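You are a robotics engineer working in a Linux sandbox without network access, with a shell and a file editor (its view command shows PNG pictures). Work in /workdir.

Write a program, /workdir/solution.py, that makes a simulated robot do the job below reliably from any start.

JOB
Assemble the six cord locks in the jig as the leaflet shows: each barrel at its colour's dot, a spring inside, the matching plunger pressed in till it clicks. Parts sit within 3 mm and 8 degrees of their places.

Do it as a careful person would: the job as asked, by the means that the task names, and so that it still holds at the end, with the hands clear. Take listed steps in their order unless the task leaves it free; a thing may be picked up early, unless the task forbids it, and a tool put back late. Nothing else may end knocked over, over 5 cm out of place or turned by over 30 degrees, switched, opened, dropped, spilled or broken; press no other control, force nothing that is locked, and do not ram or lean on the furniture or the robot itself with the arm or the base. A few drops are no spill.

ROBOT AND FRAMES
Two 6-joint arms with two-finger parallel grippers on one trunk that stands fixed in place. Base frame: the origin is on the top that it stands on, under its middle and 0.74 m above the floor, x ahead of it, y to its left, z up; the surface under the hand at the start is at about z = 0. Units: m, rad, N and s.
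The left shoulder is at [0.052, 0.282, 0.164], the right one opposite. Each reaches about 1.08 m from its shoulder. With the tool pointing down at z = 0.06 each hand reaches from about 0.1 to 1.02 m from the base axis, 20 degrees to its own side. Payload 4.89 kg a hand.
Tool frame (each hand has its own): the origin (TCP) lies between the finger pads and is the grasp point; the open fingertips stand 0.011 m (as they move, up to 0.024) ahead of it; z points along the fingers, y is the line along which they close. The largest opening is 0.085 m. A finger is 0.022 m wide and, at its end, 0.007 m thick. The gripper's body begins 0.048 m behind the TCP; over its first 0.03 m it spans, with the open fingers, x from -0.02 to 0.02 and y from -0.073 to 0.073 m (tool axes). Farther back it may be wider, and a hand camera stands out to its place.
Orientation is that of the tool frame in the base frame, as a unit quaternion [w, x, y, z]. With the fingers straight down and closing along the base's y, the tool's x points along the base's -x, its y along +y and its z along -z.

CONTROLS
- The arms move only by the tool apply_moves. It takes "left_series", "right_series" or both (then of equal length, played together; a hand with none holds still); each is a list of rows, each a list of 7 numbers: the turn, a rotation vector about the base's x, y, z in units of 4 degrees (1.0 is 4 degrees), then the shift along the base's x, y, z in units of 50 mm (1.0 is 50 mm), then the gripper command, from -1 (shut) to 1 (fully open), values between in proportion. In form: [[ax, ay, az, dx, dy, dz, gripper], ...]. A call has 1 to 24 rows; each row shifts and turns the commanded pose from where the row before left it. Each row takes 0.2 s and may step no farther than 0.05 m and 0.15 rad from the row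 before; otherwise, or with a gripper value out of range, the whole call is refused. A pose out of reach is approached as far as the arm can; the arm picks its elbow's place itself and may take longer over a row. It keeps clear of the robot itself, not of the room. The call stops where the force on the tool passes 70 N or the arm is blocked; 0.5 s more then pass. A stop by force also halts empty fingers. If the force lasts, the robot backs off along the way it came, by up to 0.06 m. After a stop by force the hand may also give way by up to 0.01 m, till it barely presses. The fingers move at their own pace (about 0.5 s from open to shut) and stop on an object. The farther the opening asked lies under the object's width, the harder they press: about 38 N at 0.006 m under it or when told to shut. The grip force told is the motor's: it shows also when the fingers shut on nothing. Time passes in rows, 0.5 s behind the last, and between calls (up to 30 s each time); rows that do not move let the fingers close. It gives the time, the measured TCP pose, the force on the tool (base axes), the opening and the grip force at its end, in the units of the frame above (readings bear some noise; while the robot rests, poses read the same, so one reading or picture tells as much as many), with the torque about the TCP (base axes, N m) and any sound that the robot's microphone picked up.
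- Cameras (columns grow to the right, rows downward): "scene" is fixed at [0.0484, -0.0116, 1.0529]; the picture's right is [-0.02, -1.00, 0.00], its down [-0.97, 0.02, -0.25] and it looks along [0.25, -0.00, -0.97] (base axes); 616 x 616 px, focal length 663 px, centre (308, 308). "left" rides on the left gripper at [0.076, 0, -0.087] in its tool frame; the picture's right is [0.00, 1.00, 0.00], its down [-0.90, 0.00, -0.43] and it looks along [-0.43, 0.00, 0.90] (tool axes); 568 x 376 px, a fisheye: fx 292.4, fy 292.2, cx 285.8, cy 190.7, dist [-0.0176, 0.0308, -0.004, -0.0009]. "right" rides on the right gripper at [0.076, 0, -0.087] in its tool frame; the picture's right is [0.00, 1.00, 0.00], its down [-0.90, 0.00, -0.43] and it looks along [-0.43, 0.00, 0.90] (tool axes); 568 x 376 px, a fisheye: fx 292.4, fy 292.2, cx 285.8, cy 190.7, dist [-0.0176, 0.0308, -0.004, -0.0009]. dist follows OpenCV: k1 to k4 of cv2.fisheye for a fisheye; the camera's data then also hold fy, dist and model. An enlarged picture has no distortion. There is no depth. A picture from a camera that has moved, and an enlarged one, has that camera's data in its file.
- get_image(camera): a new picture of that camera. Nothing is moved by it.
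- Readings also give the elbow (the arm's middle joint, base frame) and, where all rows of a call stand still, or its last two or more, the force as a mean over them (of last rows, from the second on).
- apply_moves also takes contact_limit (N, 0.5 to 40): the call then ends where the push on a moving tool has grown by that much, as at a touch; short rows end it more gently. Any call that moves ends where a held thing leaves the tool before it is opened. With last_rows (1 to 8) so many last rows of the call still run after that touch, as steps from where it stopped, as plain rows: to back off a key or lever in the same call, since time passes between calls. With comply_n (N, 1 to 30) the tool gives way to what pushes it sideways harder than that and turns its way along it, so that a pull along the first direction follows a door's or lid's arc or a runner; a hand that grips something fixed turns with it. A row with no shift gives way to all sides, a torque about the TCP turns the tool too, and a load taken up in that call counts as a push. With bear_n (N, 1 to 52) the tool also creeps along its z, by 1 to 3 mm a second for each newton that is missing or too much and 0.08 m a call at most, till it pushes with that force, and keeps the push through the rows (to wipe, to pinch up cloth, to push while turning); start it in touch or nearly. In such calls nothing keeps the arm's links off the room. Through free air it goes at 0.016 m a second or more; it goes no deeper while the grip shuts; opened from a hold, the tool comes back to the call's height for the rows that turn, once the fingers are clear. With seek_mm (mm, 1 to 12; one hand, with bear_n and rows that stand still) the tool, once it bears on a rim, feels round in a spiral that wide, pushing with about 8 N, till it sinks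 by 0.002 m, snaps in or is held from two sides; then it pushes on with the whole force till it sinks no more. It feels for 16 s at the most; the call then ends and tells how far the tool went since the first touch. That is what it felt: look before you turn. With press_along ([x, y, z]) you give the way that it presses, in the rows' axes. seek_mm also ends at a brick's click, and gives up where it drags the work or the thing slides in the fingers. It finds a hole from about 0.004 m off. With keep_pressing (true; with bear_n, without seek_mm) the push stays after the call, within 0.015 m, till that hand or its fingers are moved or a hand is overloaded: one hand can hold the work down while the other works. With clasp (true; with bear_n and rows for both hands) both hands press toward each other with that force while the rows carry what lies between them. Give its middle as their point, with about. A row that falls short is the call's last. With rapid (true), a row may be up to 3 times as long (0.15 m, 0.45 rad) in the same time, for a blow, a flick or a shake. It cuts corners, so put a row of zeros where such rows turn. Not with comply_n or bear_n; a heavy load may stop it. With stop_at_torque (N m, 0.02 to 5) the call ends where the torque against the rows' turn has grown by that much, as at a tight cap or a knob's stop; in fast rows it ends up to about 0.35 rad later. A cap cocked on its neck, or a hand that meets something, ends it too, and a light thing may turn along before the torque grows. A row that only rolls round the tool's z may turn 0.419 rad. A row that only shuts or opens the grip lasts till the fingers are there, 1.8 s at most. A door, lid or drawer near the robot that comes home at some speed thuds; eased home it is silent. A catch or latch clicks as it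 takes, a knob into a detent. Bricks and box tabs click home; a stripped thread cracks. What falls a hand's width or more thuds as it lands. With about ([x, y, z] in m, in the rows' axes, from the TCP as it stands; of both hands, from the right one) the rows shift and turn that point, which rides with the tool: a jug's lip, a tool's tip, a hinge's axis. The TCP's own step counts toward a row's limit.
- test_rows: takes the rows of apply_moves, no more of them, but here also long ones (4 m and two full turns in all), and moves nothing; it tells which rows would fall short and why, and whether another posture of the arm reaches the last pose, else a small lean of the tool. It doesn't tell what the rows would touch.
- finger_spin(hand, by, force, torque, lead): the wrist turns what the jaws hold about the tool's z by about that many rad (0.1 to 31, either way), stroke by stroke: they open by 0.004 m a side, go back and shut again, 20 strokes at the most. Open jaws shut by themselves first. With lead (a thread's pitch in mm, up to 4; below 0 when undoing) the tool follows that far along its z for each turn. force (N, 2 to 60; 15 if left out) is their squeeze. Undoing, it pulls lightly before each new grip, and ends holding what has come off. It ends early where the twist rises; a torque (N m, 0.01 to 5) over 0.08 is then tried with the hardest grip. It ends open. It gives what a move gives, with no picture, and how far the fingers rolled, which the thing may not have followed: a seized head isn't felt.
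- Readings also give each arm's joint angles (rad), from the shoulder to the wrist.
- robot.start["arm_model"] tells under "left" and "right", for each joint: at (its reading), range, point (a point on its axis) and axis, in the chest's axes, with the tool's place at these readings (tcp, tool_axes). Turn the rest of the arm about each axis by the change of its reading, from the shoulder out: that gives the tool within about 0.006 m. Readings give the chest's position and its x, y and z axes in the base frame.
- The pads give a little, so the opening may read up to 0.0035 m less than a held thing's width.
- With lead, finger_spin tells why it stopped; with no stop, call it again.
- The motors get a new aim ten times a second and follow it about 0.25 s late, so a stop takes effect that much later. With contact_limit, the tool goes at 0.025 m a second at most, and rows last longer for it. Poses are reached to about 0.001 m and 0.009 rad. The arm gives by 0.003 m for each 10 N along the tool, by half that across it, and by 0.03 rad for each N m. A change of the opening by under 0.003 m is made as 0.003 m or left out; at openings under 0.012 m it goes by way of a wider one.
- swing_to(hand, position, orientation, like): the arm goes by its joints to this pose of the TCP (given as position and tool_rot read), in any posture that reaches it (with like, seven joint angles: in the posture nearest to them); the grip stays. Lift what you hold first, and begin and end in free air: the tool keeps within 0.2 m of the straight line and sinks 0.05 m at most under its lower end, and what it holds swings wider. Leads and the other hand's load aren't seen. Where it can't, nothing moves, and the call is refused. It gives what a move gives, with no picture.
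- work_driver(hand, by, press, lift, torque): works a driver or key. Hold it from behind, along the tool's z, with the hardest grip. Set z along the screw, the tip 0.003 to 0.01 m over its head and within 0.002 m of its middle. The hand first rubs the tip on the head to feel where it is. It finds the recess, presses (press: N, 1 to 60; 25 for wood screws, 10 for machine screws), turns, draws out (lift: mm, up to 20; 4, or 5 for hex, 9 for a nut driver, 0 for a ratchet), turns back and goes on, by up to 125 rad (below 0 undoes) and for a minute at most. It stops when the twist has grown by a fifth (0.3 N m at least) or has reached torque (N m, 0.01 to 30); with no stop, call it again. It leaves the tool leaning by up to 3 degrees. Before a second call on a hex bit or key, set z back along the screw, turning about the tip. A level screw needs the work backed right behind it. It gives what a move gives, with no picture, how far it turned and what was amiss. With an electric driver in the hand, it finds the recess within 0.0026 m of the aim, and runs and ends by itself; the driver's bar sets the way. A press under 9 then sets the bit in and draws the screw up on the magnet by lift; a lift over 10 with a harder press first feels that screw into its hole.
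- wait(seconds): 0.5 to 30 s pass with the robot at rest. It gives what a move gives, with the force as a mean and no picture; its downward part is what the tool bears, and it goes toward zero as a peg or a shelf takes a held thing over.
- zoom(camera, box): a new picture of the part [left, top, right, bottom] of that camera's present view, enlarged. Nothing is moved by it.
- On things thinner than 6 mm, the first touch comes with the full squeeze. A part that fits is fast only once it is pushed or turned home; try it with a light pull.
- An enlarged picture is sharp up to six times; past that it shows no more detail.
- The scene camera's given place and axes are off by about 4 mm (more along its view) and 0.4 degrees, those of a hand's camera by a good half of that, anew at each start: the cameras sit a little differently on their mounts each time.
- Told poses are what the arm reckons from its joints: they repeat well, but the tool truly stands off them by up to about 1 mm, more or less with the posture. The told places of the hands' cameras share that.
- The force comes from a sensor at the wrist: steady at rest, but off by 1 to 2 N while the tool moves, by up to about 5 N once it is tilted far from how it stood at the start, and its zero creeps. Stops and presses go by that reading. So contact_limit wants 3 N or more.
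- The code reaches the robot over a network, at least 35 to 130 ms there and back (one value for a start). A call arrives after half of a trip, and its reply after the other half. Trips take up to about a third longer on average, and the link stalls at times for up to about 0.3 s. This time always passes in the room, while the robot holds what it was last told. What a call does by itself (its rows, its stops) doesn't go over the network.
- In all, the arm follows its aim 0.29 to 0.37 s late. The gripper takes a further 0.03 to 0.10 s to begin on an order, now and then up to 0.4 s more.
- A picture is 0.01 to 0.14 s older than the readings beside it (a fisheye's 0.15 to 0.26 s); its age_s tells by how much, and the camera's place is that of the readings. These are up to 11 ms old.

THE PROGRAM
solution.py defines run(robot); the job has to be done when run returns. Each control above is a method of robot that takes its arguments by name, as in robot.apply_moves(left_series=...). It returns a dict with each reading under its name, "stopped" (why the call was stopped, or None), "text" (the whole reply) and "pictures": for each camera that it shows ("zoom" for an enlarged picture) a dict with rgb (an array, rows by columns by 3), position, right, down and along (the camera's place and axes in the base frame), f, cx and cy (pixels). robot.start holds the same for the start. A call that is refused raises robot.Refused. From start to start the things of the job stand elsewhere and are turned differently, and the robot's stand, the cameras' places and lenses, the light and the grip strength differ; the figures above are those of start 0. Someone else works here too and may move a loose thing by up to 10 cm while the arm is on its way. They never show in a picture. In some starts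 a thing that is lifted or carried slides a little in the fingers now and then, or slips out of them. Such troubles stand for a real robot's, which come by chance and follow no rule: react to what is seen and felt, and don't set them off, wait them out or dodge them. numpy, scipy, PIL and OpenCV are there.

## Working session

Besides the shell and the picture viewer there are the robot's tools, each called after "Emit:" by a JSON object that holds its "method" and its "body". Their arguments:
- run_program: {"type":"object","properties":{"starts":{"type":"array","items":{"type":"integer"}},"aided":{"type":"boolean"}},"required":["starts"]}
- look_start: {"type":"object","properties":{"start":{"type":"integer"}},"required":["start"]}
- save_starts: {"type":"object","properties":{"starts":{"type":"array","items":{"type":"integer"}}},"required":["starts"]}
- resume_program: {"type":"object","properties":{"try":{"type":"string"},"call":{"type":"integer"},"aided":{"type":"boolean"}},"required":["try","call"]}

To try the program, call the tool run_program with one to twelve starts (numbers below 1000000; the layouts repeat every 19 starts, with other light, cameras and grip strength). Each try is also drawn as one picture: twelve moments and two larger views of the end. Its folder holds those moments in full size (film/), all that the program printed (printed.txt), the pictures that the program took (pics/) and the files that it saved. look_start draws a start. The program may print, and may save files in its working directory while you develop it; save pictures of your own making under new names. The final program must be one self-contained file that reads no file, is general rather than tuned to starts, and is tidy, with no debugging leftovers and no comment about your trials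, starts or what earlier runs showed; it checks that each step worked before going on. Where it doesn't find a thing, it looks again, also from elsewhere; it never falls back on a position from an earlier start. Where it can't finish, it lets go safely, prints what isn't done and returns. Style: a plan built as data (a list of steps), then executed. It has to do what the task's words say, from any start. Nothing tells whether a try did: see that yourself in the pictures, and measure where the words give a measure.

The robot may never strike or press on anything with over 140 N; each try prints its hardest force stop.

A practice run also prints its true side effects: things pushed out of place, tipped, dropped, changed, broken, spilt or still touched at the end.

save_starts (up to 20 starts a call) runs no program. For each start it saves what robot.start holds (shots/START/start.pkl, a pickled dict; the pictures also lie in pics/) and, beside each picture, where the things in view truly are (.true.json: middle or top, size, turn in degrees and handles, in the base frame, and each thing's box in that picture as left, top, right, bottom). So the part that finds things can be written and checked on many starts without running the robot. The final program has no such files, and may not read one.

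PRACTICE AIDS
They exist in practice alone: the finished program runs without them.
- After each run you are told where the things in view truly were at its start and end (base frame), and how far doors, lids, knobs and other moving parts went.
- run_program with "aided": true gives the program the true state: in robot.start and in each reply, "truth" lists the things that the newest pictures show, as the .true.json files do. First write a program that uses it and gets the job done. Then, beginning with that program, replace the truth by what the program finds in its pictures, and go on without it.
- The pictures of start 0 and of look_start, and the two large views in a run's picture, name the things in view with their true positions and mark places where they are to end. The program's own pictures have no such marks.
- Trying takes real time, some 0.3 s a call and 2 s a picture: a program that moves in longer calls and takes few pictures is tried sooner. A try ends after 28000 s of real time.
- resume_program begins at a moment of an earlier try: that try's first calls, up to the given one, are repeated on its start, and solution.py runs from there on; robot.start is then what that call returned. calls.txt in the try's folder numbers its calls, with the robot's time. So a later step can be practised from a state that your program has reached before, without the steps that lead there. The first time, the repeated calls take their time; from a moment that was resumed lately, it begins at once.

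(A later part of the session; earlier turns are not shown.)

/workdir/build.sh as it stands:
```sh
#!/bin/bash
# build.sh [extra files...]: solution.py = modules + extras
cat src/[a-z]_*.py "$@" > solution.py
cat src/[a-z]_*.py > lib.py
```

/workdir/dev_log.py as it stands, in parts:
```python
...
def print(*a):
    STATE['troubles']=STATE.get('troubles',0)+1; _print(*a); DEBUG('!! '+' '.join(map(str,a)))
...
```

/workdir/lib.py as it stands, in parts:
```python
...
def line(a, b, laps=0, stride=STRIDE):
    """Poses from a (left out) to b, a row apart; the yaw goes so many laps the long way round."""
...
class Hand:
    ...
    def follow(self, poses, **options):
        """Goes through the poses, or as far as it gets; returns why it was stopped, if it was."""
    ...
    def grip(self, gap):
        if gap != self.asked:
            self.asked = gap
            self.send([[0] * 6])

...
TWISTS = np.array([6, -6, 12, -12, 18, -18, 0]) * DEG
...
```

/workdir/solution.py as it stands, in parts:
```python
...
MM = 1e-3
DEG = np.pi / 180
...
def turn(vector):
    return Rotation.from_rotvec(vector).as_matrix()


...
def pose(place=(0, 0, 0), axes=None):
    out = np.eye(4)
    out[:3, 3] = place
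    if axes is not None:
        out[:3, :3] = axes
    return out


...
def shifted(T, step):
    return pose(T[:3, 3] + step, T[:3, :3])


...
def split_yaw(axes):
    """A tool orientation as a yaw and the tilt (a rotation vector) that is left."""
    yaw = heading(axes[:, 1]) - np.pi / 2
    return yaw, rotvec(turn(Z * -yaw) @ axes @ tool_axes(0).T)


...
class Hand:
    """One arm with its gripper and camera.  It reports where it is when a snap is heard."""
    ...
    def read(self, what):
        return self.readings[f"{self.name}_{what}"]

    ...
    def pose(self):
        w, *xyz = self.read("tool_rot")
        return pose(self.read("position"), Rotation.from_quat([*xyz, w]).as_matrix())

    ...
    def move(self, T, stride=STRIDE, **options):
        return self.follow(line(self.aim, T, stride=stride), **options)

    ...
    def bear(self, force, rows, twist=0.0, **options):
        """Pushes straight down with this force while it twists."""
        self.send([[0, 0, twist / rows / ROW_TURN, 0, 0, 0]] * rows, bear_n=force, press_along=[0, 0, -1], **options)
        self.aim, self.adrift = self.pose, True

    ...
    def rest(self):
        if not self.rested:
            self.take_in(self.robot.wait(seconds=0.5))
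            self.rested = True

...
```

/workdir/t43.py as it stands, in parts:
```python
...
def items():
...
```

```bash
cd /workdir && sed -n 280,412p src/j_work.py
```

```text
        """Lays the load on the table in this pose."""
        tool = goal @ inverse(self.grasp.held)
        self.travel(shifted(tool, HOVER * Z))
        self.lower(shifted(tool, -0.5 * MM * Z))
        part = replace(self.load, pose=goal, floor=0.0, sure=False)
        self.let_go()
        self.table.parts.append(part)

    def line_up(self, seat):
        """Measures the load and the seat in one view; returns the tool pose that brings them together."""
        grasp = self.grasp
        self.travel(shifted(grasp.goal @ inverse(grasp.held), HOVER * Z))
        view = self.look(np.vstack([around((self.hand.pose @ grasp.held)[:3, 3], 0.016),
                                    around(grasp.goal[:3, 3] * [1, 1, 0] + 0.02 * Z, 0.024)]))
        held, share = in_fingers(self.table, self.load, grasp.held, view)
        DEBUG(f'held {(held - grasp.held)[:3, 3] * 1000} {rotvec(held[:3, :3] @ grasp.held[:3, :3].T) / DEG} share {share:.2f}')
        if share > 0.5:
            grasp.held = held
        load = replace(self.load, pose=view.tool @ grasp.held, floor=0.0)
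        shift = seat_in_view(self.table, seat, view, load.solids())
        DEBUG(f'seat {shift * 1000}')
        return shifted(grasp.goal, shift) @ inverse(grasp.held)

    def twist_in(self, level):
        """Turns the load to and fro under a light push till it sinks; returns the tool's height over the level."""
        hand, room = self.hand, Room(self.table, self.hand.name)
        start, turned = hand.pose, 0.0
        axis = (start @ self.grasp.held)[:3, 3]
        for angle in TWISTS:
            T = pose(axis, turn(Z * angle)) @ shifted(start, -axis)
            if room.for_fingers(T, hand.gap) > MM and room.for_arm(T, hand.gap) > -0.01:
                rows = 3 + int(abs(angle - turned) / (3 * DEG))
                hand.bear(FEEL, rows, angle - turned, about=(axis - hand.pose[:3, 3]).tolist())
                turned = angle
                self.check_grip()
                DEBUG(f'twist {angle / DEG:.0f} short {(hand.pose[2, 3] - level) * 1000:.1f}')
                if hand.pose[2, 3] < start[2, 3] - 1.5 * MM and self.lower_to(level) < MOST_SHORT:
                    break
        return hand.pose[2, 3] - level

    def insert(self, seat):
        """Sets the load into the seat.  Where twisting has failed before, the hand also feels round for the mouth."""
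        kind, tool = self.load.kind, self.line_up(seat)
        self.hand.move(shifted(tool, (kind.mouth + kind.half[2] + 5 * MM - self.grasp.goal[2, 3]) * Z))
        short = self.lower(tool)
        DEBUG(f'lower short {short * 1000:.1f} of 0 at {(self.hand.pose - tool)[:3, 3] * 1000}')
        if short > MOST_SHORT and not seat.clicked:
            short = self.twist_in(tool[2, 3])
            DEBUG(f'twisted to {(self.hand.pose - tool)[:3, 3] * 1000}')
        if short > MOST_SHORT and not seat.clicked and (spiral := self.vary((seat, kind), 0, 4, 6)):
            self.hand.bear(FEEL, 2, seek_mm=spiral)
            short = self.lower_to(tool[2, 3])
            DEBUG(f'sought at {(self.hand.pose - tool)[:3, 3] * 1000}')
        if short > MOST_SHORT and not seat.clicked:
            self.lift()
            raise Trouble("it does not go in")
        self.let_go()

    def put_aside(self):
        """Lays the load on a free spot, held as it is."""
        room, gap = Room(self.table, self.hand.name), self.hand.gap
        carried = self.hand.aim @ self.grasp.held
        for spot, yaw in product(free_spots(self.table, carried[:3, 3]), (0, 45, -45, 90, -90, 180)):
            axes = turn(Z * yaw * DEG) @ carried[:3, :3]
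            goal = pose(spot + Z * self.load.kind.height(axes), axes)
            tool = goal @ inverse(self.grasp.held)
            if room.arm_cost(tool, gap) < 2 and room.for_fingers(shifted(tool, 5 * MM * Z), gap + 8 * MM) > 3 * MM:
                return self.lay_down(goal)
        raise Trouble("there is no place to lay it down")

    def drag(self, part, pinch):
        """Draws a part that cannot be gripped well into the open, and looks where it has got to."""
        if pinch.cost == np.inf:
            raise Trouble(f"the {part} cannot be reached")
        step = pinch.goal[:3, 3] - part.place
        DEBUG(f'drag {part} {pinch.hand} c{pinch.cost:.1f} {DESC(pinch.tool)} by {step * 1000}')
        self.reach_for(part, pinch)
        self.hand.nip(2 * part.kind.half.min() - 3 * MM, FEEL)
        self.hand.move(shifted(self.hand.aim, step), stride=3 * MM, contact_limit=FEEL)
        DEBUG(f'dragged {(self.hand.pose - pinch.tool)[:3, 3] * 1000} {self.hand.read("force")} gap {self.hand.gap}')
        self.hand.grip(pinch.opening)
        self.lift()
        self.look_round(part.place + step / 2)

    def recover(self):
        """Leaves the hand empty, in free air, and where there is a way on."""
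        hand = self.hand
        for set_down in (self.put_aside, partial(self.lower_to, 0)):
            if self.load:
                with suppress(Trouble, hand.robot.Refused):
                    set_down()
        self.load = None
        if hand.aim[2, 3] < 0.075:
            hand.grip(max(hand.asked, hand.gap + 8 * MM * (hand.read("finger_force") > 1)))
            self.lift(0.08 - hand.aim[2, 3])
        if hand.trail and Room(self.table, hand.name).route(hand.aim, park_pose(hand.name), hand.gap) is None:
            DEBUG('retrace')
            hand.retrace()

    # -- the steps of the plan

    def fit_part(self, seat):
        """Brings the part that is due into the seat, or at least to where it is better to take."""
        kind = seat.due
        if self.lacking() - self.given_up:
            self.search()
        if seat.due is not kind:
            return
        if seat.cocked:
            return self.settle(seat)
        part = self.choose(seat)
        planner = Planner(self.table, part, self.hand.name, self.failed)
        suits = part.kind is kind and part.colour == seat.colour_of(kind)
        grasp = planner.plan(seat) if suits else planner.to_table(seat)
        if grasp.cost == np.inf and not self.mishaps(part):
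            self.failed.append(part.pose)
            raise Trouble(f"the {part} cannot be gripped where it lies")
        if grasp.cost == np.inf:
            return self.drag(part, planner.way_out())
        DEBUG(f'{part} for {seat.index} at {part.place * 1000} {grasp.hand} c{grasp.cost:.1f} {DESC(grasp.tool)}>{DESC(grasp.goal @ inverse(grasp.held))} {"" if grasp.direct else "STAGE"}')
        self.pick(part, grasp)
        if not grasp.direct:
            return self.lay_down(grasp.goal)
        self.insert(seat)
        if not self.note(seat, len(seat.holds) + 1):
            raise Trouble("it does not sit in its seat")

    def stand_over(self, tips, yaws, gap):
        """Brings a hand above the pose that puts its fingertips here, at one of the yaws; returns that pose."""
        rooms = {name: Room(self.table, name) for name in SIDE}
        now, options = split_yaw(self.hand.aim[:3, :3])[0], []
        for name, yaw in product(SIDE, yaws):
            tool = pose(tips + tip(gap) * Z, tool_axes(yaw))
```

```bash
cd /workdir && grep -B2 "limit at" runs/063_start272/log.txt | cut -c1-150
```

```text
337.0 [295.7 138.5  55.6] yaw -91.3 F [0.7, 2.5, -1.1] T [-0.41, 0.14, -0.07] gap 0.015 by as much as was asked; the commanded pose now lies on the ro
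338.1 [295.7 138.5  55.6] yaw -91.3 F [1.0, 2.6, -1.0] T [-0.39, 0.13, -0.08] gap 0.015 
339.7 [294.9 138.7  48.7] yaw -87.4 F [0.0, 2.6, -0.9] T [-0.32, 0.04, -0.05] gap 0.015 its limit at 94 N (the readings are from after the stop); the 
--
370.8 [295.5 137.2  55. ] yaw -90.9 F [0.2, 1.9, -1.4] T [-0.29, 0.03, -0.03] gap 0.015 by as much as was asked; the commanded pose now lies on the ro
371.8 [295.5 137.2  54.9] yaw -90.8 F [0.1, 1.8, -1.2] T [-0.27, 0.04, -0.04] gap 0.015 
373.6 [295.3 137.6  48.4] yaw -85.7 F [1.8, 1.4, 0.4] T [-0.28, 0.11, -0.06] gap 0.015 ts limit at 115 N (the readings are from after the stop); the c
--
456.4 [295.6 138.2  54.3] yaw -90.2 F [0.0, 2.3, -1.0] T [-0.35, 0.04, -0.05] gap 0.015 by as much as was asked; the commanded pose now lies on the ro
457.5 [296.1 137.9  55.5] yaw -90.2 F [-0.7, 1.7, -0.9] T [-0.36, 0.09, -0.05] gap 0.015 
459.2 [295.2 138.2  49. ] yaw -85.3 F [-1.0, 1.5, -0.6] T [-0.26, 0.02, -0.01] gap 0.015 its limit at 70 N (the readings are from after the stop); the
--
471.0 [295.3 138.1  53.8] yaw -91.6 F [1.1, 2.2, -0.3] T [-0.34, 0.12, -0.04] gap 0.015 by as much as was asked; the commanded pose now lies on the ro
472.0 [295.3 138.1  53.8] yaw -91.7 F [1.0, 2.6, -0.8] T [-0.37, 0.11, -0.05] gap 0.015 
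474.1 [294.8 138.2  49.1] yaw -85.9 F [0.9, 1.7, -0.5] T [-0.23, 0.1, -0.05] gap 0.015 its limit at 70 N (the readings are from after the stop); the c
--
513.0 [295.5 137.9  54. ] yaw -92.4 F [-0.3, 2.7, -1.4] T [-0.41, 0.0, -0.02] gap 0.015 by as much as was asked; the commanded pose now lies on the ro
514.1 [295.5 137.9  54.1] yaw -92.4 F [-0.3, 2.9, -1.4] T [-0.43, -0.02, -0.01] gap 0.015 
515.8 [295.1 138.4  49.2] yaw -88.1 F [0.4, 1.4, 0.5] T [-0.16, 0.03, -0.05] gap 0.015 its limit at 70 N (the readings are from after the stop); the c
--
535.9 [295.4 138.1  53.5] yaw -91.5 F [0.1, 2.3, 0.3] T [-0.25, 0.0, 0.01] gap 0.015 
537.6 [294.7 138.6  48.8] yaw -85.8 F [1.7, -0.2, -3.2] T [-0.64, -0.1, -0.02] gap 0.015 
538.3 [294.7 138.7  48.8] yaw -85.8 F [0.2, 3.0, -0.9] T [-0.39, 0.02, -0.06] gap 0.015 ts limit at 103 N (the readings are from after the stop); the 
--
578.1 [295.4 138.6  52.6] yaw -90.1 F [0.5, 3.0, 0.0] T [-0.4, 0.08, -0.04] gap 0.015 by as much as was asked; the commanded pose now lies on the row'
579.2 [295.4 138.6  52.6] yaw -90.1 F [0.4, 3.0, -0.6] T [-0.4, 0.06, -0.05] gap 0.015 
580.9 [294.9 138.3  49.3] yaw -85.3 F [-0.8, 1.3, 1.6] T [-0.13, 0.06, -0.04] gap 0.015 ts limit at 100 N (the readings are from after the stop); the 
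--
599.9 [295.2 138.5  52.7] yaw -92.0 F [0.5, 1.5, 0.6] T [-0.23, 0.01, 0.0] gap 0.015 by as much as was asked; the commanded pose now lies on the row's
601.0 [295.2 138.5  52.7] yaw -92.0 F [0.5, 1.7, 0.1] T [-0.24, 0.06, -0.03] gap 0.015 
602.9 [294.5 139.   48.5] yaw -86.6 F [0.8, 3.0, -0.4] T [-0.37, 0.14, -0.1] gap 0.015 its limit at 81 N (the readings are from after the stop); the c
--
651.6 [295.  138.6  51.4] yaw -89.9 F [1.6, 2.8, -0.8] T [-0.31, 0.05, -0.05] gap 0.015 by as much as was asked; the commanded pose now lies on the ro
652.6 [294.9 138.6  51.7] yaw -89.9 F [0.9, 2.5, -0.2] T [-0.32, 0.07, -0.06] gap 0.015 
654.0 [294.9 138.4  48.7] yaw -87.5 F [0.3, 3.3, -0.4] T [-0.28, 0.04, -0.02] gap 0.015 its limit at 94 N (the readings are from after the stop); the 
--
697.9 [295.9 138.   52.5] yaw -90.6 F [0.1, 2.6, -0.7] T [-0.37, 0.1, -0.06] gap 0.015 by as much as was asked; the commanded pose now lies on the row
699.0 [295.9 138.   52.6] yaw -90.6 F [0.7, 2.7, -0.8] T [-0.38, 0.11, -0.07] gap 0.015 
701.0 [295.1 139.1  48.7] yaw -84.6 F [-2.1, 4.0, 0.6] T [-0.28, 0.1, -0.07] gap 0.015 its limit at 83 N (the readings are from after the stop); the c
```

```bash
cd /workdir && cat > dev_p3.py <<'EOF'


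def DEBUG(s): print(s)
def DESC(T): return ""
HELD=np.array([[0.9396926207849684, -1.3514614088131954e-16, -0.3420201433256686, 0.0020807385860476812], [-1.343296011602772e-16, -0.9999999999989997, 0.0, -2.7755575615628914e-17], [-0.34202014332532654, 5.3442409171395367e-17, -0.9396926207859082, 0.02382172313483863], [0.0, 0.0, 0.0, 1.0]])
def run(robot):
    np.set_printoptions(precision=1,suppress=True)
    robot.start["pictures"]=dict(left=None, right=None)
    hand = Hand(robot, "left", dict(robot.start), print)
    hand.asked = 0.0149-0.0045; hand.adrift=True
    take = hand.take_in; log=[]; stops=Counter(); cur=['-']; texts=[]
    def loud(reply):
        r=take(reply); log.append(f"{cur[0]} {reply['t']:.1f} {hand.pose[:3,3]*1000} yaw {split_yaw(hand.pose[:3,:3])[0]/DEG:.1f} F {hand.read('force')} T {hand.read('torque')} gap {hand.gap} {(r or '')[:70]}")
        if r and 'passed its limit' in r: stops[cur[0]]+=1; texts.append(r)
        return r
    hand.take_in = loud
    home=shifted(hand.pose,-6.8*MM*Z); rng=np.random.default_rng(1); n=Counter(); ok=Counter(); stalls=0
    def tw(force,deg,rows):
        axis=(hand.pose@HELD)[:3,3]
        hand.bear(force,rows,deg*DEG,about=(axis-hand.pose[:3,3]).tolist())
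    def plain(deg):
        axis=(hand.aim@HELD)[:3,3]
        hand.move(pose(axis,turn(Z*deg*DEG))@shifted(hand.aim,-axis))
        hand.move(shifted(hand.aim,(home[2,3]-hand.aim[2,3])*Z),stride=3*MM,contact_limit=4); hand.rest()
    def harder():
        hand.move(shifted(hand.aim,(home[2,3]-hand.aim[2,3])*Z),stride=3*MM,contact_limit=10); hand.rest()
    V={'b+6':lambda:tw(8,6,5),'b0':lambda:tw(8,0,5),'b-6':lambda:tw(8,-6,5),'b+3':lambda:tw(8,3,4),'plain+6':lambda:plain(6),'harder':harder}
    names=list(V)
    for k in range(330):
        cur[0]='lift'+cur[0].replace('lift','') 
        hand.move(shifted(hand.aim,0.02*Z if k else 0.012*Z))
        cur[0]='-'
        ax=(home@HELD)[:3,3]; T=pose(ax+[*rng.uniform(-0.7*MM,0.7*MM,2),0],turn(Z*rng.uniform(-3,0.5)*DEG))@shifted(home,-ax)
        hand.move(shifted(T,0.014*Z))
        hand.move(T,stride=3*MM,contact_limit=4); hand.rest()
        if hand.pose[2,3]-T[2,3]>2.5*MM:
            v=cur[0]=names[stalls%len(names)]; stalls+=1; n[v]+=1
            V[v]()
            ok[v]+=hand.pose[2,3]<home[2,3]+2.5*MM
        if hand.read('finger_force')<4: break
    print(k,'stalls',stalls,dict(n),'ok',{a:int(b) for a,b in ok.items()},'stops',dict(stops))
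    print(texts[:1])
    open('log.txt','w').write('\n'.join(log))
EOF
./build.sh dev_p3.py
```

```text
(no output)
```

Emit:
{"method": "resume_program", "body": {"try": "061_start272", "call": 226}}

```text
start 272: the program ran to its end; ended at 1967 s after 1464 calls; force stops 2, the hardest at 74 N; side effects: cl barrel is still touched; picture: runs/064_start272/film.png
truly, at the start (base frame, m): red barrel middle [0.331, 0.317, 0.018], turned -88.0 degrees; red barrel middle [0.291, 0.366, 0.018], turned -110.0 degrees; small spring middle [0.189, 0.169, 0.008], turned -7.0 degrees; blue barrel middle [0.281, 0.277, 0.018], turned -93.0 degrees; small spring middle [0.142, 0.027, 0.008], turned -97.0 degrees; blue barrel middle [0.336, 0.361, 0.018], turned -76.0 degrees; small spring middle [0.132, -0.059, 0.008], turned 30.0 degrees; yellow barrel middle [0.286, 0.321, 0.018], turned -102.0 degrees; small spring middle [0.104, -0.033, 0.008], turned -137.0 degrees; yellow barrel middle [0.326, 0.272, 0.018], turned -85.0 degrees; small spring middle [0.093, -0.082, 0.008], turned 2.0 degrees; red plunger middle [0.094, -0.198, 0.007], turned 111.0 degrees; red plunger middle [0.448, -0.335, 0.007], turned -72.0 degrees; blue plunger middle [0.221, -0.17, 0.007], turned 152.0 degrees; blue plunger middle [0.308, -0.27, 0.017], turned -90.0 degrees; yellow plunger middle [0.164, -0.215, 0.007], turned -3.0 degrees
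truly, at the end (base frame, m): red barrel middle [0.295, 0.087, 0.026], turned 90.0 degrees; small spring middle [0.014, 0.078, 0.008], turned -147.0 degrees; red barrel middle [0.296, 0.136, 0.031], turned -86.0 degrees; small spring middle [0.189, 0.169, 0.008], turned -7.0 degrees; blue barrel middle [0.295, 0.043, 0.026], turned 90.0 degrees; small spring middle [0.142, 0.027, 0.008], turned -97.0 degrees; blue barrel middle [0.295, -0.002, 0.026], turned -89.0 degrees; yellow barrel middle [0.295, -0.047, 0.026], turned 90.0 degrees; small spring middle [0.104, -0.033, 0.008], turned -137.0 degrees; yellow barrel middle [0.295, -0.092, 0.026], turned -89.0 degrees; small spring middle [0.093, -0.082, 0.008], turned 2.0 degrees; red plunger middle [0.094, -0.198, 0.007], turned 111.0 degrees; red plunger middle [0.448, -0.335, 0.007], turned -72.0 degrees; blue plunger middle [0.221, -0.17, 0.007], turned 152.0 degrees; blue plunger middle [0.308, -0.27, 0.017], turned -90.0 degrees; yellow plunger middle [0.164, -0.215, 0.007], turned -3.0 degrees
329 stalls 34 {'b+6': 6, 'b0': 6, 'b-6': 6, 'b+3': 6, 'plain+6': 5, 'harder': 5} ok {'b+6': 5, 'b0': 6, 'b-6': 6, 'b+3': 6, 'plain+6': 2, 'harder': 4} stops {'b+6': 1, 'b0': 1}
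['stopped in row 5 (left hand): the force on the tool passed its limit at 74 N (the readings are from after the stop); the commanded pose is now the measured one']
```

```bash
cd /workdir && grep -v "^-" runs/064_start272/log.txt | grep -v "^lift-" | cut -c1-170 | head -130; grep -n "limit" runs/064_start272/log.txt | grep passed
```

```text
b+6 296.5 [295.3 138.4  48.4] yaw -87.4 F [-2.9, -1.7, 10.4] T [-0.24, 0.13, -0.14] gap 0.015 
liftb+6 297.4 [294.9 139.6  65.4] yaw -87.2 F [1.1, 1.6, -1.4] T [-0.24, 0.14, -0.07] gap 0.015 
liftb+6 298.5 [295.  139.4  65.5] yaw -87.4 F [0.8, 1.8, -1.6] T [-0.28, 0.1, -0.06] gap 0.015 
b0 303.6 [295.5 138.1  48.4] yaw -91.5 F [-5.5, 3.1, 12.5] T [-0.24, 0.28, -0.04] gap 0.015 
liftb0 304.5 [295.6 137.9  64.6] yaw -91.7 F [-0.4, 1.3, -2.2] T [-0.26, -0.03, -0.03] gap 0.015 
liftb0 305.6 [295.6 137.9  64.6] yaw -91.7 F [-0.4, 1.0, -1.8] T [-0.19, -0.03, -0.03] gap 0.015 
b-6 310.8 [296.2 138.1  48.7] yaw -97.3 F [-6.5, 2.3, 13.1] T [-0.13, 0.12, 0.07] gap 0.015 
liftb-6 311.6 [297.1 138.1  64.8] yaw -97.5 F [0.5, 1.9, -1.8] T [-0.31, 0.09, -0.03] gap 0.015 
liftb-6 312.7 [297.1 138.1  64.9] yaw -97.5 F [0.6, 1.7, -1.8] T [-0.28, 0.11, -0.04] gap 0.015 
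b+3 327.1 [295.  137.9  48.6] yaw -89.4 F [-2.1, 3.9, 11.9] T [-0.23, 0.21, -0.16] gap 0.015 
liftb+3 327.9 [294.7 137.8  65. ] yaw -89.3 F [0.9, 1.7, -1.4] T [-0.25, 0.13, -0.08] gap 0.015 
liftb+3 329.0 [294.6 137.8  64.9] yaw -89.3 F [1.2, 1.4, -1.2] T [-0.2, 0.18, -0.1] gap 0.015 
plain+6 342.4 [295.5 137.6  56.2] yaw -85.5 F [1.1, 2.7, -1.1] T [-0.38, 0.14, -0.09] gap 0.015 
plain+6 343.4 [295.5 137.6  56.3] yaw -85.5 F [0.4, 2.7, -0.7] T [-0.35, 0.05, -0.06] gap 0.015 
plain+6 344.5 [294.8 137.7  55.3] yaw -85.5 F [0.0, 2.3, -1.0] T [-0.28, 0.12, -0.07] gap 0.015 stopped in row 3 (left hand): the force on the tool changed by as much
plain+6 345.6 [295.  137.6  55.5] yaw -85.5 F [-2.3, 1.9, 0.5] T [-0.27, 0.17, -0.08] gap 0.015 
liftplain+6 346.5 [295.6 137.9  76. ] yaw -85.5 F [1.4, 1.8, -1.2] T [-0.25, 0.2, -0.11] gap 0.015 
liftplain+6 347.5 [295.6 137.9  75.9] yaw -85.5 F [1.3, 1.8, -1.9] T [-0.29, 0.18, -0.1] gap 0.015 
harder 389.9 [295.8 138.2  48.7] yaw -90.5 F [-2.6, 2.8, 0.5] T [-0.34, 0.15, -0.08] gap 0.015 
harder 390.9 [295.8 138.2  48.7] yaw -90.5 F [-2.7, 2.6, 0.5] T [-0.32, 0.13, -0.06] gap 0.015 
liftharder 391.8 [295.7 138.4  68.8] yaw -90.4 F [0.8, 2.1, -1.9] T [-0.34, 0.11, -0.07] gap 0.015 
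liftharder 392.9 [295.7 138.4  68.7] yaw -90.3 F [0.6, 2.1, -1.9] T [-0.35, 0.1, -0.07] gap 0.015 
b+6 398.0 [294.6 137.9  48.5] yaw -84.8 F [-2.8, 4.2, 10.2] T [-0.1, -0.02, -0.09] gap 0.015 
liftb+6 398.9 [294.4 136.9  65.3] yaw -84.8 F [0.3, 1.7, -1.1] T [-0.27, 0.04, -0.08] gap 0.015 
liftb+6 399.9 [294.6 136.9  65.5] yaw -84.8 F [0.0, 2.0, -1.0] T [-0.3, 0.01, -0.07] gap 0.015 
b0 405.1 [295.8 138.2  48.6] yaw -91.7 F [-4.5, -1.3, 7.9] T [-0.49, 0.07, 0.02] gap 0.015 
liftb0 405.9 [295.5 138.6  66. ] yaw -91.8 F [0.9, 2.0, -2.1] T [-0.34, 0.13, -0.07] gap 0.015 
liftb0 407.0 [295.6 138.5  66. ] yaw -91.8 F [0.6, 1.9, -2.2] T [-0.33, 0.09, -0.05] gap 0.015 
b-6 418.0 [296.1 138.4  48.6] yaw -98.3 F [-5.1, -0.5, 9.2] T [-0.44, 0.2, -0.04] gap 0.015 
liftb-6 418.9 [296.8 138.4  65. ] yaw -98.3 F [0.0, 1.4, -1.7] T [-0.25, 0.0, -0.03] gap 0.015 
liftb-6 419.9 [296.9 138.3  65. ] yaw -98.3 F [-0.1, 1.6, -1.6] T [-0.26, -0.01, -0.02] gap 0.015 
b+3 425.0 [295.  138.1  48.5] yaw -88.2 F [-0.5, 2.5, 8.8] T [-0.29, 0.18, -0.15] gap 0.015 
liftb+3 425.8 [294.  139.2  64.9] yaw -88.1 F [0.5, 2.4, -1.1] T [-0.35, 0.07, -0.07] gap 0.015 
liftb+3 426.9 [294.  139.2  64.9] yaw -88.1 F [0.4, 2.1, -1.0] T [-0.31, 0.06, -0.07] gap 0.015 
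plain+6 431.2 [295.4 137.4  56.7] yaw -85.7 F [-1.0, 2.4, 0.2] T [-0.22, 0.1, -0.07] gap 0.015 
plain+6 432.3 [295.5 137.4  56.8] yaw -85.7 F [-0.8, 2.9, 0.2] T [-0.24, 0.14, -0.08] gap 0.015 
plain+6 433.4 [295.3 137.6  56.5] yaw -85.6 F [-0.1, 2.0, -1.1] T [-0.24, 0.04, -0.05] gap 0.015 stopped in row 2 (left hand): the force on the tool changed by as much
plain+6 434.4 [295.4 137.6  56.6] yaw -85.6 F [0.1, 1.8, -1.3] T [-0.26, 0.01, -0.05] gap 0.015 
liftplain+6 435.3 [295.5 137.7  76.9] yaw -85.6 F [0.5, 2.5, -1.0] T [-0.35, 0.05, -0.07] gap 0.015 
liftplain+6 436.4 [295.6 137.7  76.7] yaw -85.6 F [0.5, 2.4, -1.2] T [-0.34, 0.06, -0.08] gap 0.015 
harder 441.1 [295.5 138.1  48.9] yaw -91.2 F [0.3, 2.8, -1.5] T [-0.42, 0.04, -0.06] gap 0.015 
harder 442.2 [295.4 138.1  48.9] yaw -91.2 F [0.2, 2.6, -1.3] T [-0.36, 0.02, -0.05] gap 0.015 
liftharder 443.1 [295.3 138.1  69. ] yaw -91.6 F [0.9, 2.4, -0.7] T [-0.33, 0.13, -0.08] gap 0.015 
liftharder 444.1 [295.5 138.   69. ] yaw -91.5 F [0.5, 2.5, -0.9] T [-0.35, 0.07, -0.06] gap 0.015 
b+6 465.9 [294.8 138.1  54.4] yaw -84.4 F [-2.5, 7.4, 7.4] T [-0.33, 0.22, -0.16] gap 0.015 
liftb+6 466.8 [294.9 137.8  72.1] yaw -84.2 F [0.6, 1.7, -1.5] T [-0.26, 0.07, -0.08] gap 0.015 
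liftb+6 467.8 [294.8 137.8  71.9] yaw -84.2 F [0.4, 1.8, -1.3] T [-0.27, 0.04, -0.08] gap 0.015 
b0 491.4 [295.8 138.   48.4] yaw -92.3 F [-2.9, 2.7, 8.9] T [-0.27, 0.11, -0.03] gap 0.015 
liftb0 492.3 [295.5 138.3  65.2] yaw -92.4 F [0.2, 2.5, -1.6] T [-0.37, 0.04, -0.04] gap 0.015 
liftb0 493.3 [295.5 138.3  65.2] yaw -92.2 F [0.0, 2.5, -2.0] T [-0.4, 0.01, -0.01] gap 0.015 
b-6 507.5 [296.1 138.1  48.4] yaw -98.3 F [-5.8, 2.8, 10.5] T [-0.24, 0.12, 0.05] gap 0.015 
liftb-6 508.4 [297.1 137.9  65.2] yaw -98.5 F [0.3, 1.5, -1.0] T [-0.21, 0.04, -0.04] gap 0.015 
liftb-6 509.5 [297.1 137.9  65.2] yaw -98.5 F [0.3, 1.6, -1.2] T [-0.24, 0.04, -0.04] gap 0.015 
b+3 519.0 [295.4 138.2  48.4] yaw -89.4 F [-2.3, 7.2, 13.0] T [-0.23, 0.13, -0.11] gap 0.015 
liftb+3 519.9 [295.9 137.   65.1] yaw -89.2 F [0.1, 1.6, -0.7] T [-0.22, -0.01, -0.04] gap 0.015 
liftb+3 521.0 [295.9 137.1  65.1] yaw -89.2 F [0.0, 1.7, -1.1] T [-0.25, -0.03, -0.03] gap 0.015 
plain+6 525.5 [294.4 138.1  53.2] yaw -85.9 F [3.3, 1.3, -1.3] T [-0.29, 0.04, -0.18] gap 0.015 
plain+6 526.6 [294.4 138.1  53.2] yaw -85.9 F [3.0, 1.4, -1.1] T [-0.31, -0.01, -0.16] gap 0.015 
plain+6 527.6 [294.5 138.1  52.9] yaw -85.9 F [0.8, 1.4, -1.8] T [-0.26, 0.0, -0.09] gap 0.015 stopped in row 2 (left hand): the force on the tool changed by as much
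plain+6 528.7 [294.3 138.2  53. ] yaw -85.9 F [3.6, -1.8, -1.7] T [-0.33, -0.08, -0.09] gap 0.015 
liftplain+6 529.6 [293.2 139.1  73.2] yaw -85.8 F [1.0, 2.1, -1.3] T [-0.33, 0.13, -0.11] gap 0.015 
liftplain+6 530.7 [293.3 138.9  73.4] yaw -85.8 F [1.1, 1.9, -1.6] T [-0.3, 0.13, -0.12] gap 0.015 
harder 539.9 [295.7 137.7  54.2] yaw -92.1 F [0.9, 2.4, -0.8] T [-0.33, 0.16, -0.09] gap 0.015 stopped in row 3 (left hand): the force on the tool changed by as much
harder 541.0 [295.7 137.8  54.2] yaw -92.1 F [1.2, 2.2, -0.9] T [-0.32, 0.17, -0.1] gap 0.015 
liftharder 541.8 [295.5 137.9  74.7] yaw -92.1 F [-0.2, 2.8, -2.0] T [-0.44, -0.02, -0.03] gap 0.015 
liftharder 542.9 [295.5 137.9  74.5] yaw -92.1 F [-0.4, 2.7, -1.6] T [-0.42, -0.05, -0.02] gap 0.015 
b+6 548.0 [294.9 138.9  48.6] yaw -88.8 F [1.3, 2.3, -1.1] T [-0.29, 0.12, -0.09] gap 0.015 stopped in row 5 (left hand): the force on the tool passed its limit a
liftb+6 548.9 [294.7 139.   68.2] yaw -88.8 F [0.1, 1.8, -1.3] T [-0.26, -0.01, -0.06] gap 0.015 
liftb+6 550.0 [294.7 139.   68. ] yaw -88.8 F [0.3, 1.9, -1.1] T [-0.27, 0.02, -0.08] gap 0.015 
b0 555.2 [295.5 138.9  49.3] yaw -91.3 F [0.8, 5.4, 0.8] T [-0.19, 0.05, -0.04] gap 0.015 
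liftb0 556.1 [294.8 137.7  68.9] yaw -91.3 F [0.8, 2.4, -0.7] T [-0.33, 0.09, -0.08] gap 0.015 
liftb0 557.1 [295.  137.8  68.9] yaw -91.3 F [0.5, 2.5, -0.9] T [-0.36, 0.06, -0.07] gap 0.015 
b-6 562.4 [296.  138.6  50.2] yaw -96.3 F [-5.7, 2.7, 6.0] T [-0.32, 0.12, 0.03] gap 0.015 
liftb-6 563.3 [297.2 138.6  67.6] yaw -96.8 F [0.0, 2.3, -2.2] T [-0.41, 0.02, -0.04] gap 0.015 
liftb-6 564.4 [297.2 138.6  67.6] yaw -96.8 F [-0.1, 2.4, -2.1] T [-0.41, 0.0, -0.03] gap 0.015 
b+3 578.5 [295.1 138.1  48.5] yaw -90.3 F [0.1, 5.7, 3.3] T [-0.1, 0.1, -0.09] gap 0.015 
liftb+3 579.4 [294.9 137.9  66.8] yaw -90.0 F [0.2, 1.6, -1.8] T [-0.26, 0.01, -0.05] gap 0.015 
liftb+3 580.5 [295.1 137.9  66.9] yaw -90.1 F [0.3, 2.1, -1.8] T [-0.33, 0.03, -0.06] gap 0.015 
plain+6 585.0 [294.7 138.2  51.8] yaw -86.4 F [-1.5, 3.2, -1.1] T [-0.31, 0.14, -0.09] gap 0.015 
plain+6 586.1 [294.7 138.3  51.8] yaw -86.4 F [-1.1, 2.9, -0.7] T [-0.28, 0.16, -0.1] gap 0.015 
plain+6 587.4 [294.9 138.1  50. ] yaw -86.5 F [0.5, 2.0, -0.4] T [-0.24, 0.11, -0.1] gap 0.015 stopped in row 2 (left hand): the force on the tool changed by as much
plain+6 588.4 [294.9 138.1  50. ] yaw -86.5 F [0.8, 2.1, -0.3] T [-0.24, 0.12, -0.1] gap 0.015 
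liftplain+6 589.3 [294.8 138.3  70.4] yaw -86.4 F [0.2, 2.3, -1.3] T [-0.35, 0.02, -0.05] gap 0.015 
liftplain+6 590.4 [294.7 138.3  70.1] yaw -86.4 F [0.1, 2.2, -1.9] T [-0.37, 0.02, -0.04] gap 0.015 
harder 601.0 [295.7 138.1  48.8] yaw -92.4 F [-2.5, 3.2, -0.5] T [-0.25, 0.03, -0.02] gap 0.015 
harder 602.1 [295.7 138.1  48.8] yaw -92.4 F [-2.6, 3.5, -0.9] T [-0.29, 0.01, -0.01] gap 0.015 
liftharder 603.0 [295.6 138.3  69.3] yaw -92.4 F [0.7, 2.7, -0.5] T [-0.37, 0.09, -0.05] gap 0.015 
liftharder 604.0 [295.7 138.3  69.3] yaw -92.4 F [0.6, 2.5, -0.8] T [-0.35, 0.07, -0.05] gap 0.015 
b+6 609.4 [294.9 137.7  51. ] yaw -84.9 F [-6.0, 7.0, 6.7] T [-0.23, 0.19, -0.12] gap 0.015 
liftb+6 610.3 [295.5 136.7  68.5] yaw -84.9 F [-0.1, 2.4, -1.3] T [-0.36, -0.02, -0.02] gap 0.015 
liftb+6 611.3 [295.3 136.8  68.7] yaw -85.0 F [-0.3, 2.5, -1.7] T [-0.39, -0.06, -0.02] gap 0.015 
b0 658.2 [296.  138.3  48.6] yaw -92.9 F [-4.7, 1.9, 6.9] T [-0.19, 0.16, -0.03] gap 0.015 
liftb0 659.1 [296.  138.5  66.3] yaw -92.8 F [0.1, 2.7, -1.8] T [-0.42, 0.01, -0.03] gap 0.015 
liftb0 660.2 [296.2 138.4  66.4] yaw -92.8 F [0.3, 2.8, -1.6] T [-0.43, 0.03, -0.03] gap 0.015 
b-6 665.5 [296.1 138.   49.4] yaw -98.4 F [-3.5, 6.1, 6.4] T [-0.29, 0.27, -0.03] gap 0.015 
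liftb-6 666.4 [296.7 137.1  67.3] yaw -98.4 F [0.7, 2.1, -1.5] T [-0.33, 0.08, -0.03] gap 0.015 
liftb-6 667.4 [296.8 137.1  67.2] yaw -98.4 F [0.8, 2.3, -1.5] T [-0.36, 0.1, -0.03] gap 0.015 
b+3 805.6 [295.5 138.2  48.7] yaw -90.6 F [-5.1, 5.8, 7.5] T [-0.26, 0.11, -0.09] gap 0.015 
liftb+3 806.5 [295.9 138.3  66.2] yaw -90.4 F [0.8, 2.6, -1.2] T [-0.39, 0.11, -0.06] gap 0.015 
liftb+3 807.6 [295.8 138.2  66.5] yaw -90.3 F [0.5, 3.2, -1.1] T [-0.46, 0.07, -0.04] gap 0.015 
plain+6 966.4 [295.9 137.8  51.6] yaw -87.5 F [1.7, 2.7, -0.4] T [-0.38, 0.2, -0.09] gap 0.015 
plain+6 967.4 [296.  137.8  51.6] yaw -87.5 F [1.1, 2.8, -0.5] T [-0.4, 0.13, -0.07] gap 0.015 
plain+6 968.6 [295.9 137.9  50.1] yaw -87.5 F [1.6, 2.7, 0.1] T [-0.39, 0.23, -0.12] gap 0.015 stopped in row 2 (left hand): the force on the tool changed by as much
plain+6 969.7 [295.9 137.9  50.1] yaw -87.5 F [1.3, 2.6, -0.3] T [-0.37, 0.19, -0.09] gap 0.015 
liftplain+6 970.6 [295.5 138.2  71.2] yaw -87.5 F [1.1, 2.2, -1.0] T [-0.31, 0.16, -0.08] gap 0.015 
liftplain+6 971.7 [295.6 138.2  71. ] yaw -87.5 F [0.8, 2.4, -1.0] T [-0.34, 0.11, -0.06] gap 0.015 
harder 1185.5 [295.9 138.9  49.5] yaw -92.7 F [-1.2, 0.7, 1.7] T [-0.36, 0.16, -0.05] gap 0.015 
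harder 1186.5 [295.9 138.9  49.5] yaw -92.7 F [-1.2, 0.5, 1.2] T [-0.36, 0.14, -0.05] gap 0.015 
liftharder 1187.4 [295.7 139.   68.8] yaw -92.6 F [1.2, 2.4, -1.2] T [-0.38, 0.18, -0.07] gap 0.015 
liftharder 1188.5 [295.8 138.9  68.8] yaw -92.7 F [1.4, 2.2, -1.1] T [-0.34, 0.19, -0.07] gap 0.015 
b+6 1509.5 [295.  138.4  48.6] yaw -87.2 F [-4.7, 3.2, 7.1] T [-0.43, 0.23, -0.13] gap 0.015 
liftb+6 1510.4 [296.2 138.5  66.8] yaw -87.0 F [0.6, 2.3, -0.1] T [-0.34, 0.07, -0.07] gap 0.015 
liftb+6 1511.4 [296.1 138.4  66.8] yaw -87.0 F [0.6, 2.5, 0.1] T [-0.35, 0.07, -0.07] gap 0.015 
b0 1775.1 [295.6 138.6  48.7] yaw -92.4 F [1.1, 3.3, -0.6] T [-0.46, 0.16, -0.07] gap 0.015 stopped in row 4 (left hand): the force on the tool passed its limit a
liftb0 1776.0 [295.3 138.8  68.5] yaw -92.4 F [0.7, 2.6, -0.6] T [-0.37, 0.1, -0.04] gap 0.015 
liftb0 1777.1 [295.5 138.7  68.4] yaw -92.4 F [0.8, 2.7, -0.5] T [-0.4, 0.11, -0.06] gap 0.015 
b-6 1899.5 [295.6 138.8  48.6] yaw -97.0 F [-1.9, 2.8, 5.6] T [-0.27, 0.12, -0.01] gap 0.015 
liftb-6 1900.4 [295.7 138.7  66.4] yaw -97.0 F [0.9, 1.6, -1.3] T [-0.28, 0.16, -0.05] gap 0.015 
liftb-6 1901.4 [295.7 138.7  66.2] yaw -97.0 F [0.7, 1.9, -1.2] T [-0.32, 0.12, -0.05] gap 0.015 
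b+3 1929.3 [295.1 139.   48.5] yaw -90.0 F [1.7, 2.5, 7.9] T [-0.23, 0.16, -0.15] gap 0.015 
liftb+3 1930.2 [293.9 138.9  65.4] yaw -89.9 F [0.2, 2.3, -0.8] T [-0.35, 0.04, -0.03] gap 0.015 
liftb+3 1931.3 [293.8 138.9  65.3] yaw -89.9 F [0.2, 2.8, -1.1] T [-0.42, 0.04, -0.03] gap 0.015 
226:b+6 548.0 [294.9 138.9  48.6] yaw -88.8 F [1.3, 2.3, -1.1] T [-0.29, 0.12, -0.09] gap 0.015 stopped in row 5 (left hand): the force on the tool passed its limit a
1296:b0 1775.1 [295.6 138.6  48.7] yaw -92.4 F [1.1, 3.3, -0.6] T [-0.46, 0.16, -0.07] gap 0.015 stopped in row 4 (left hand): the force on the tool passed its limit a
```

```bash
cd /workdir && grep -n -i -B3 "limit at\|force stop" runs/059_start275/calls.txt | cut -c1-260 | head; cat > dev_p4.py <<'EOF'


def DEBUG(s): print(s)
def DESC(T): return ""
HELD=np.array([[0.9396926207849684, -1.3514614088131954e-16, -0.3420201433256686, 0.0020807385860476812], [-1.343296011602772e-16, -0.9999999999989997, 0.0, -2.7755575615628914e-17], [-0.34202014332532654, 5.3442409171395367e-17, -0.9396926207859082, 0.02382172313483863], [0.0, 0.0, 0.0, 1.0]])
def run(robot):
    np.set_printoptions(precision=1,suppress=True)
    robot.start["pictures"]=dict(left=None, right=None)
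    hand = Hand(robot, "left", dict(robot.start), print)
    hand.asked = 0.0149-0.0045; hand.adrift=True
    take = hand.take_in; log=[]; stops=Counter(); cur=['-']
    def loud(reply):
        r=take(reply); log.append(f"{cur[0]} {reply['t']:.1f} {hand.pose[:3,3]*1000} yaw {split_yaw(hand.pose[:3,:3])[0]/DEG:.1f} F {hand.read('force')} T {hand.read('torque')} gap {hand.gap} {(r or '')[:80]}")
        if r and 'passed its limit' in r: stops[cur[0]]+=1
        return r
    hand.take_in = loud
    home=shifted(hand.pose,-6.8*MM*Z); rng=np.random.default_rng(1); tries=[]
    ax=(home@HELD)[:3,3]
    def helix(level):
        start=hand.pose; axis=(start@HELD)[:3,3]; turned=0
        for i,angle in enumerate(TWISTS):
            T=pose(axis,turn(Z*angle))@shifted(start,-axis)
            z=hand.aim[2,3]
            mid=shifted(T,(max(level,z-3*MM)-T[2,3])*Z)
            hand.follow(line(hand.aim,mid,stride=1.01*MM)+line(mid,shifted(T,(level-T[2,3])*Z),stride=3*MM),contact_limit=12); hand.rest()
            if hand.pose[2,3]-level<2.5*MM: return i+1
        return 0
    hand.move(shifted(hand.aim,0.012*Z))
    for k in range(70):
        cur[0]='-'
        off=rng.uniform(-1.5*MM,1.5*MM,2); dy=rng.uniform(-12,12)
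        T=pose(ax+[*off,0],turn(Z*dy*DEG))@shifted(home,-ax)
        hand.move(shifted(T,0.014*Z))
        hand.move(T,stride=3*MM,contact_limit=4); hand.rest()
        s=hand.pose[2,3]-T[2,3]
        if s>2.5*MM:
            cur[0]='helix'; tries.append((helix(T[2,3]),round(s*1000),np.round(off*1000,1).tolist(),round(dy)))
        cur[0]='lift'
        hand.move(shifted(hand.aim,0.02*Z))
        if hand.read('finger_force')<4: break
    print(k,'stalls',len(tries),Counter(t[0] for t in tries),[t for t in tries if t[0]==0 or t[0]>4],'stops',dict(stops))
    for up in (0,2.5*MM):
        cur[0]=f'bottom{up}'
        hand.move(shifted(home,0.014*Z)); hand.move(home,stride=3*MM,contact_limit=10)
        if up:
            hand.grip(0.02); hand.move(shifted(hand.aim,up*Z)); hand.grip(0.0163); hand.grip(0.0104)
        zs=[]
        for k in range(30):
            hand.move(shifted(hand.aim,0.006*Z))
            hand.bear(8,7); zs.append(round(hand.pose[2,3]*1000,1))
        print(up,zs,dict(stops))
    open('log.txt','w').write('\n'.join(log))
EOF
./build.sh dev_p4.py
```

```text
(no output)
```

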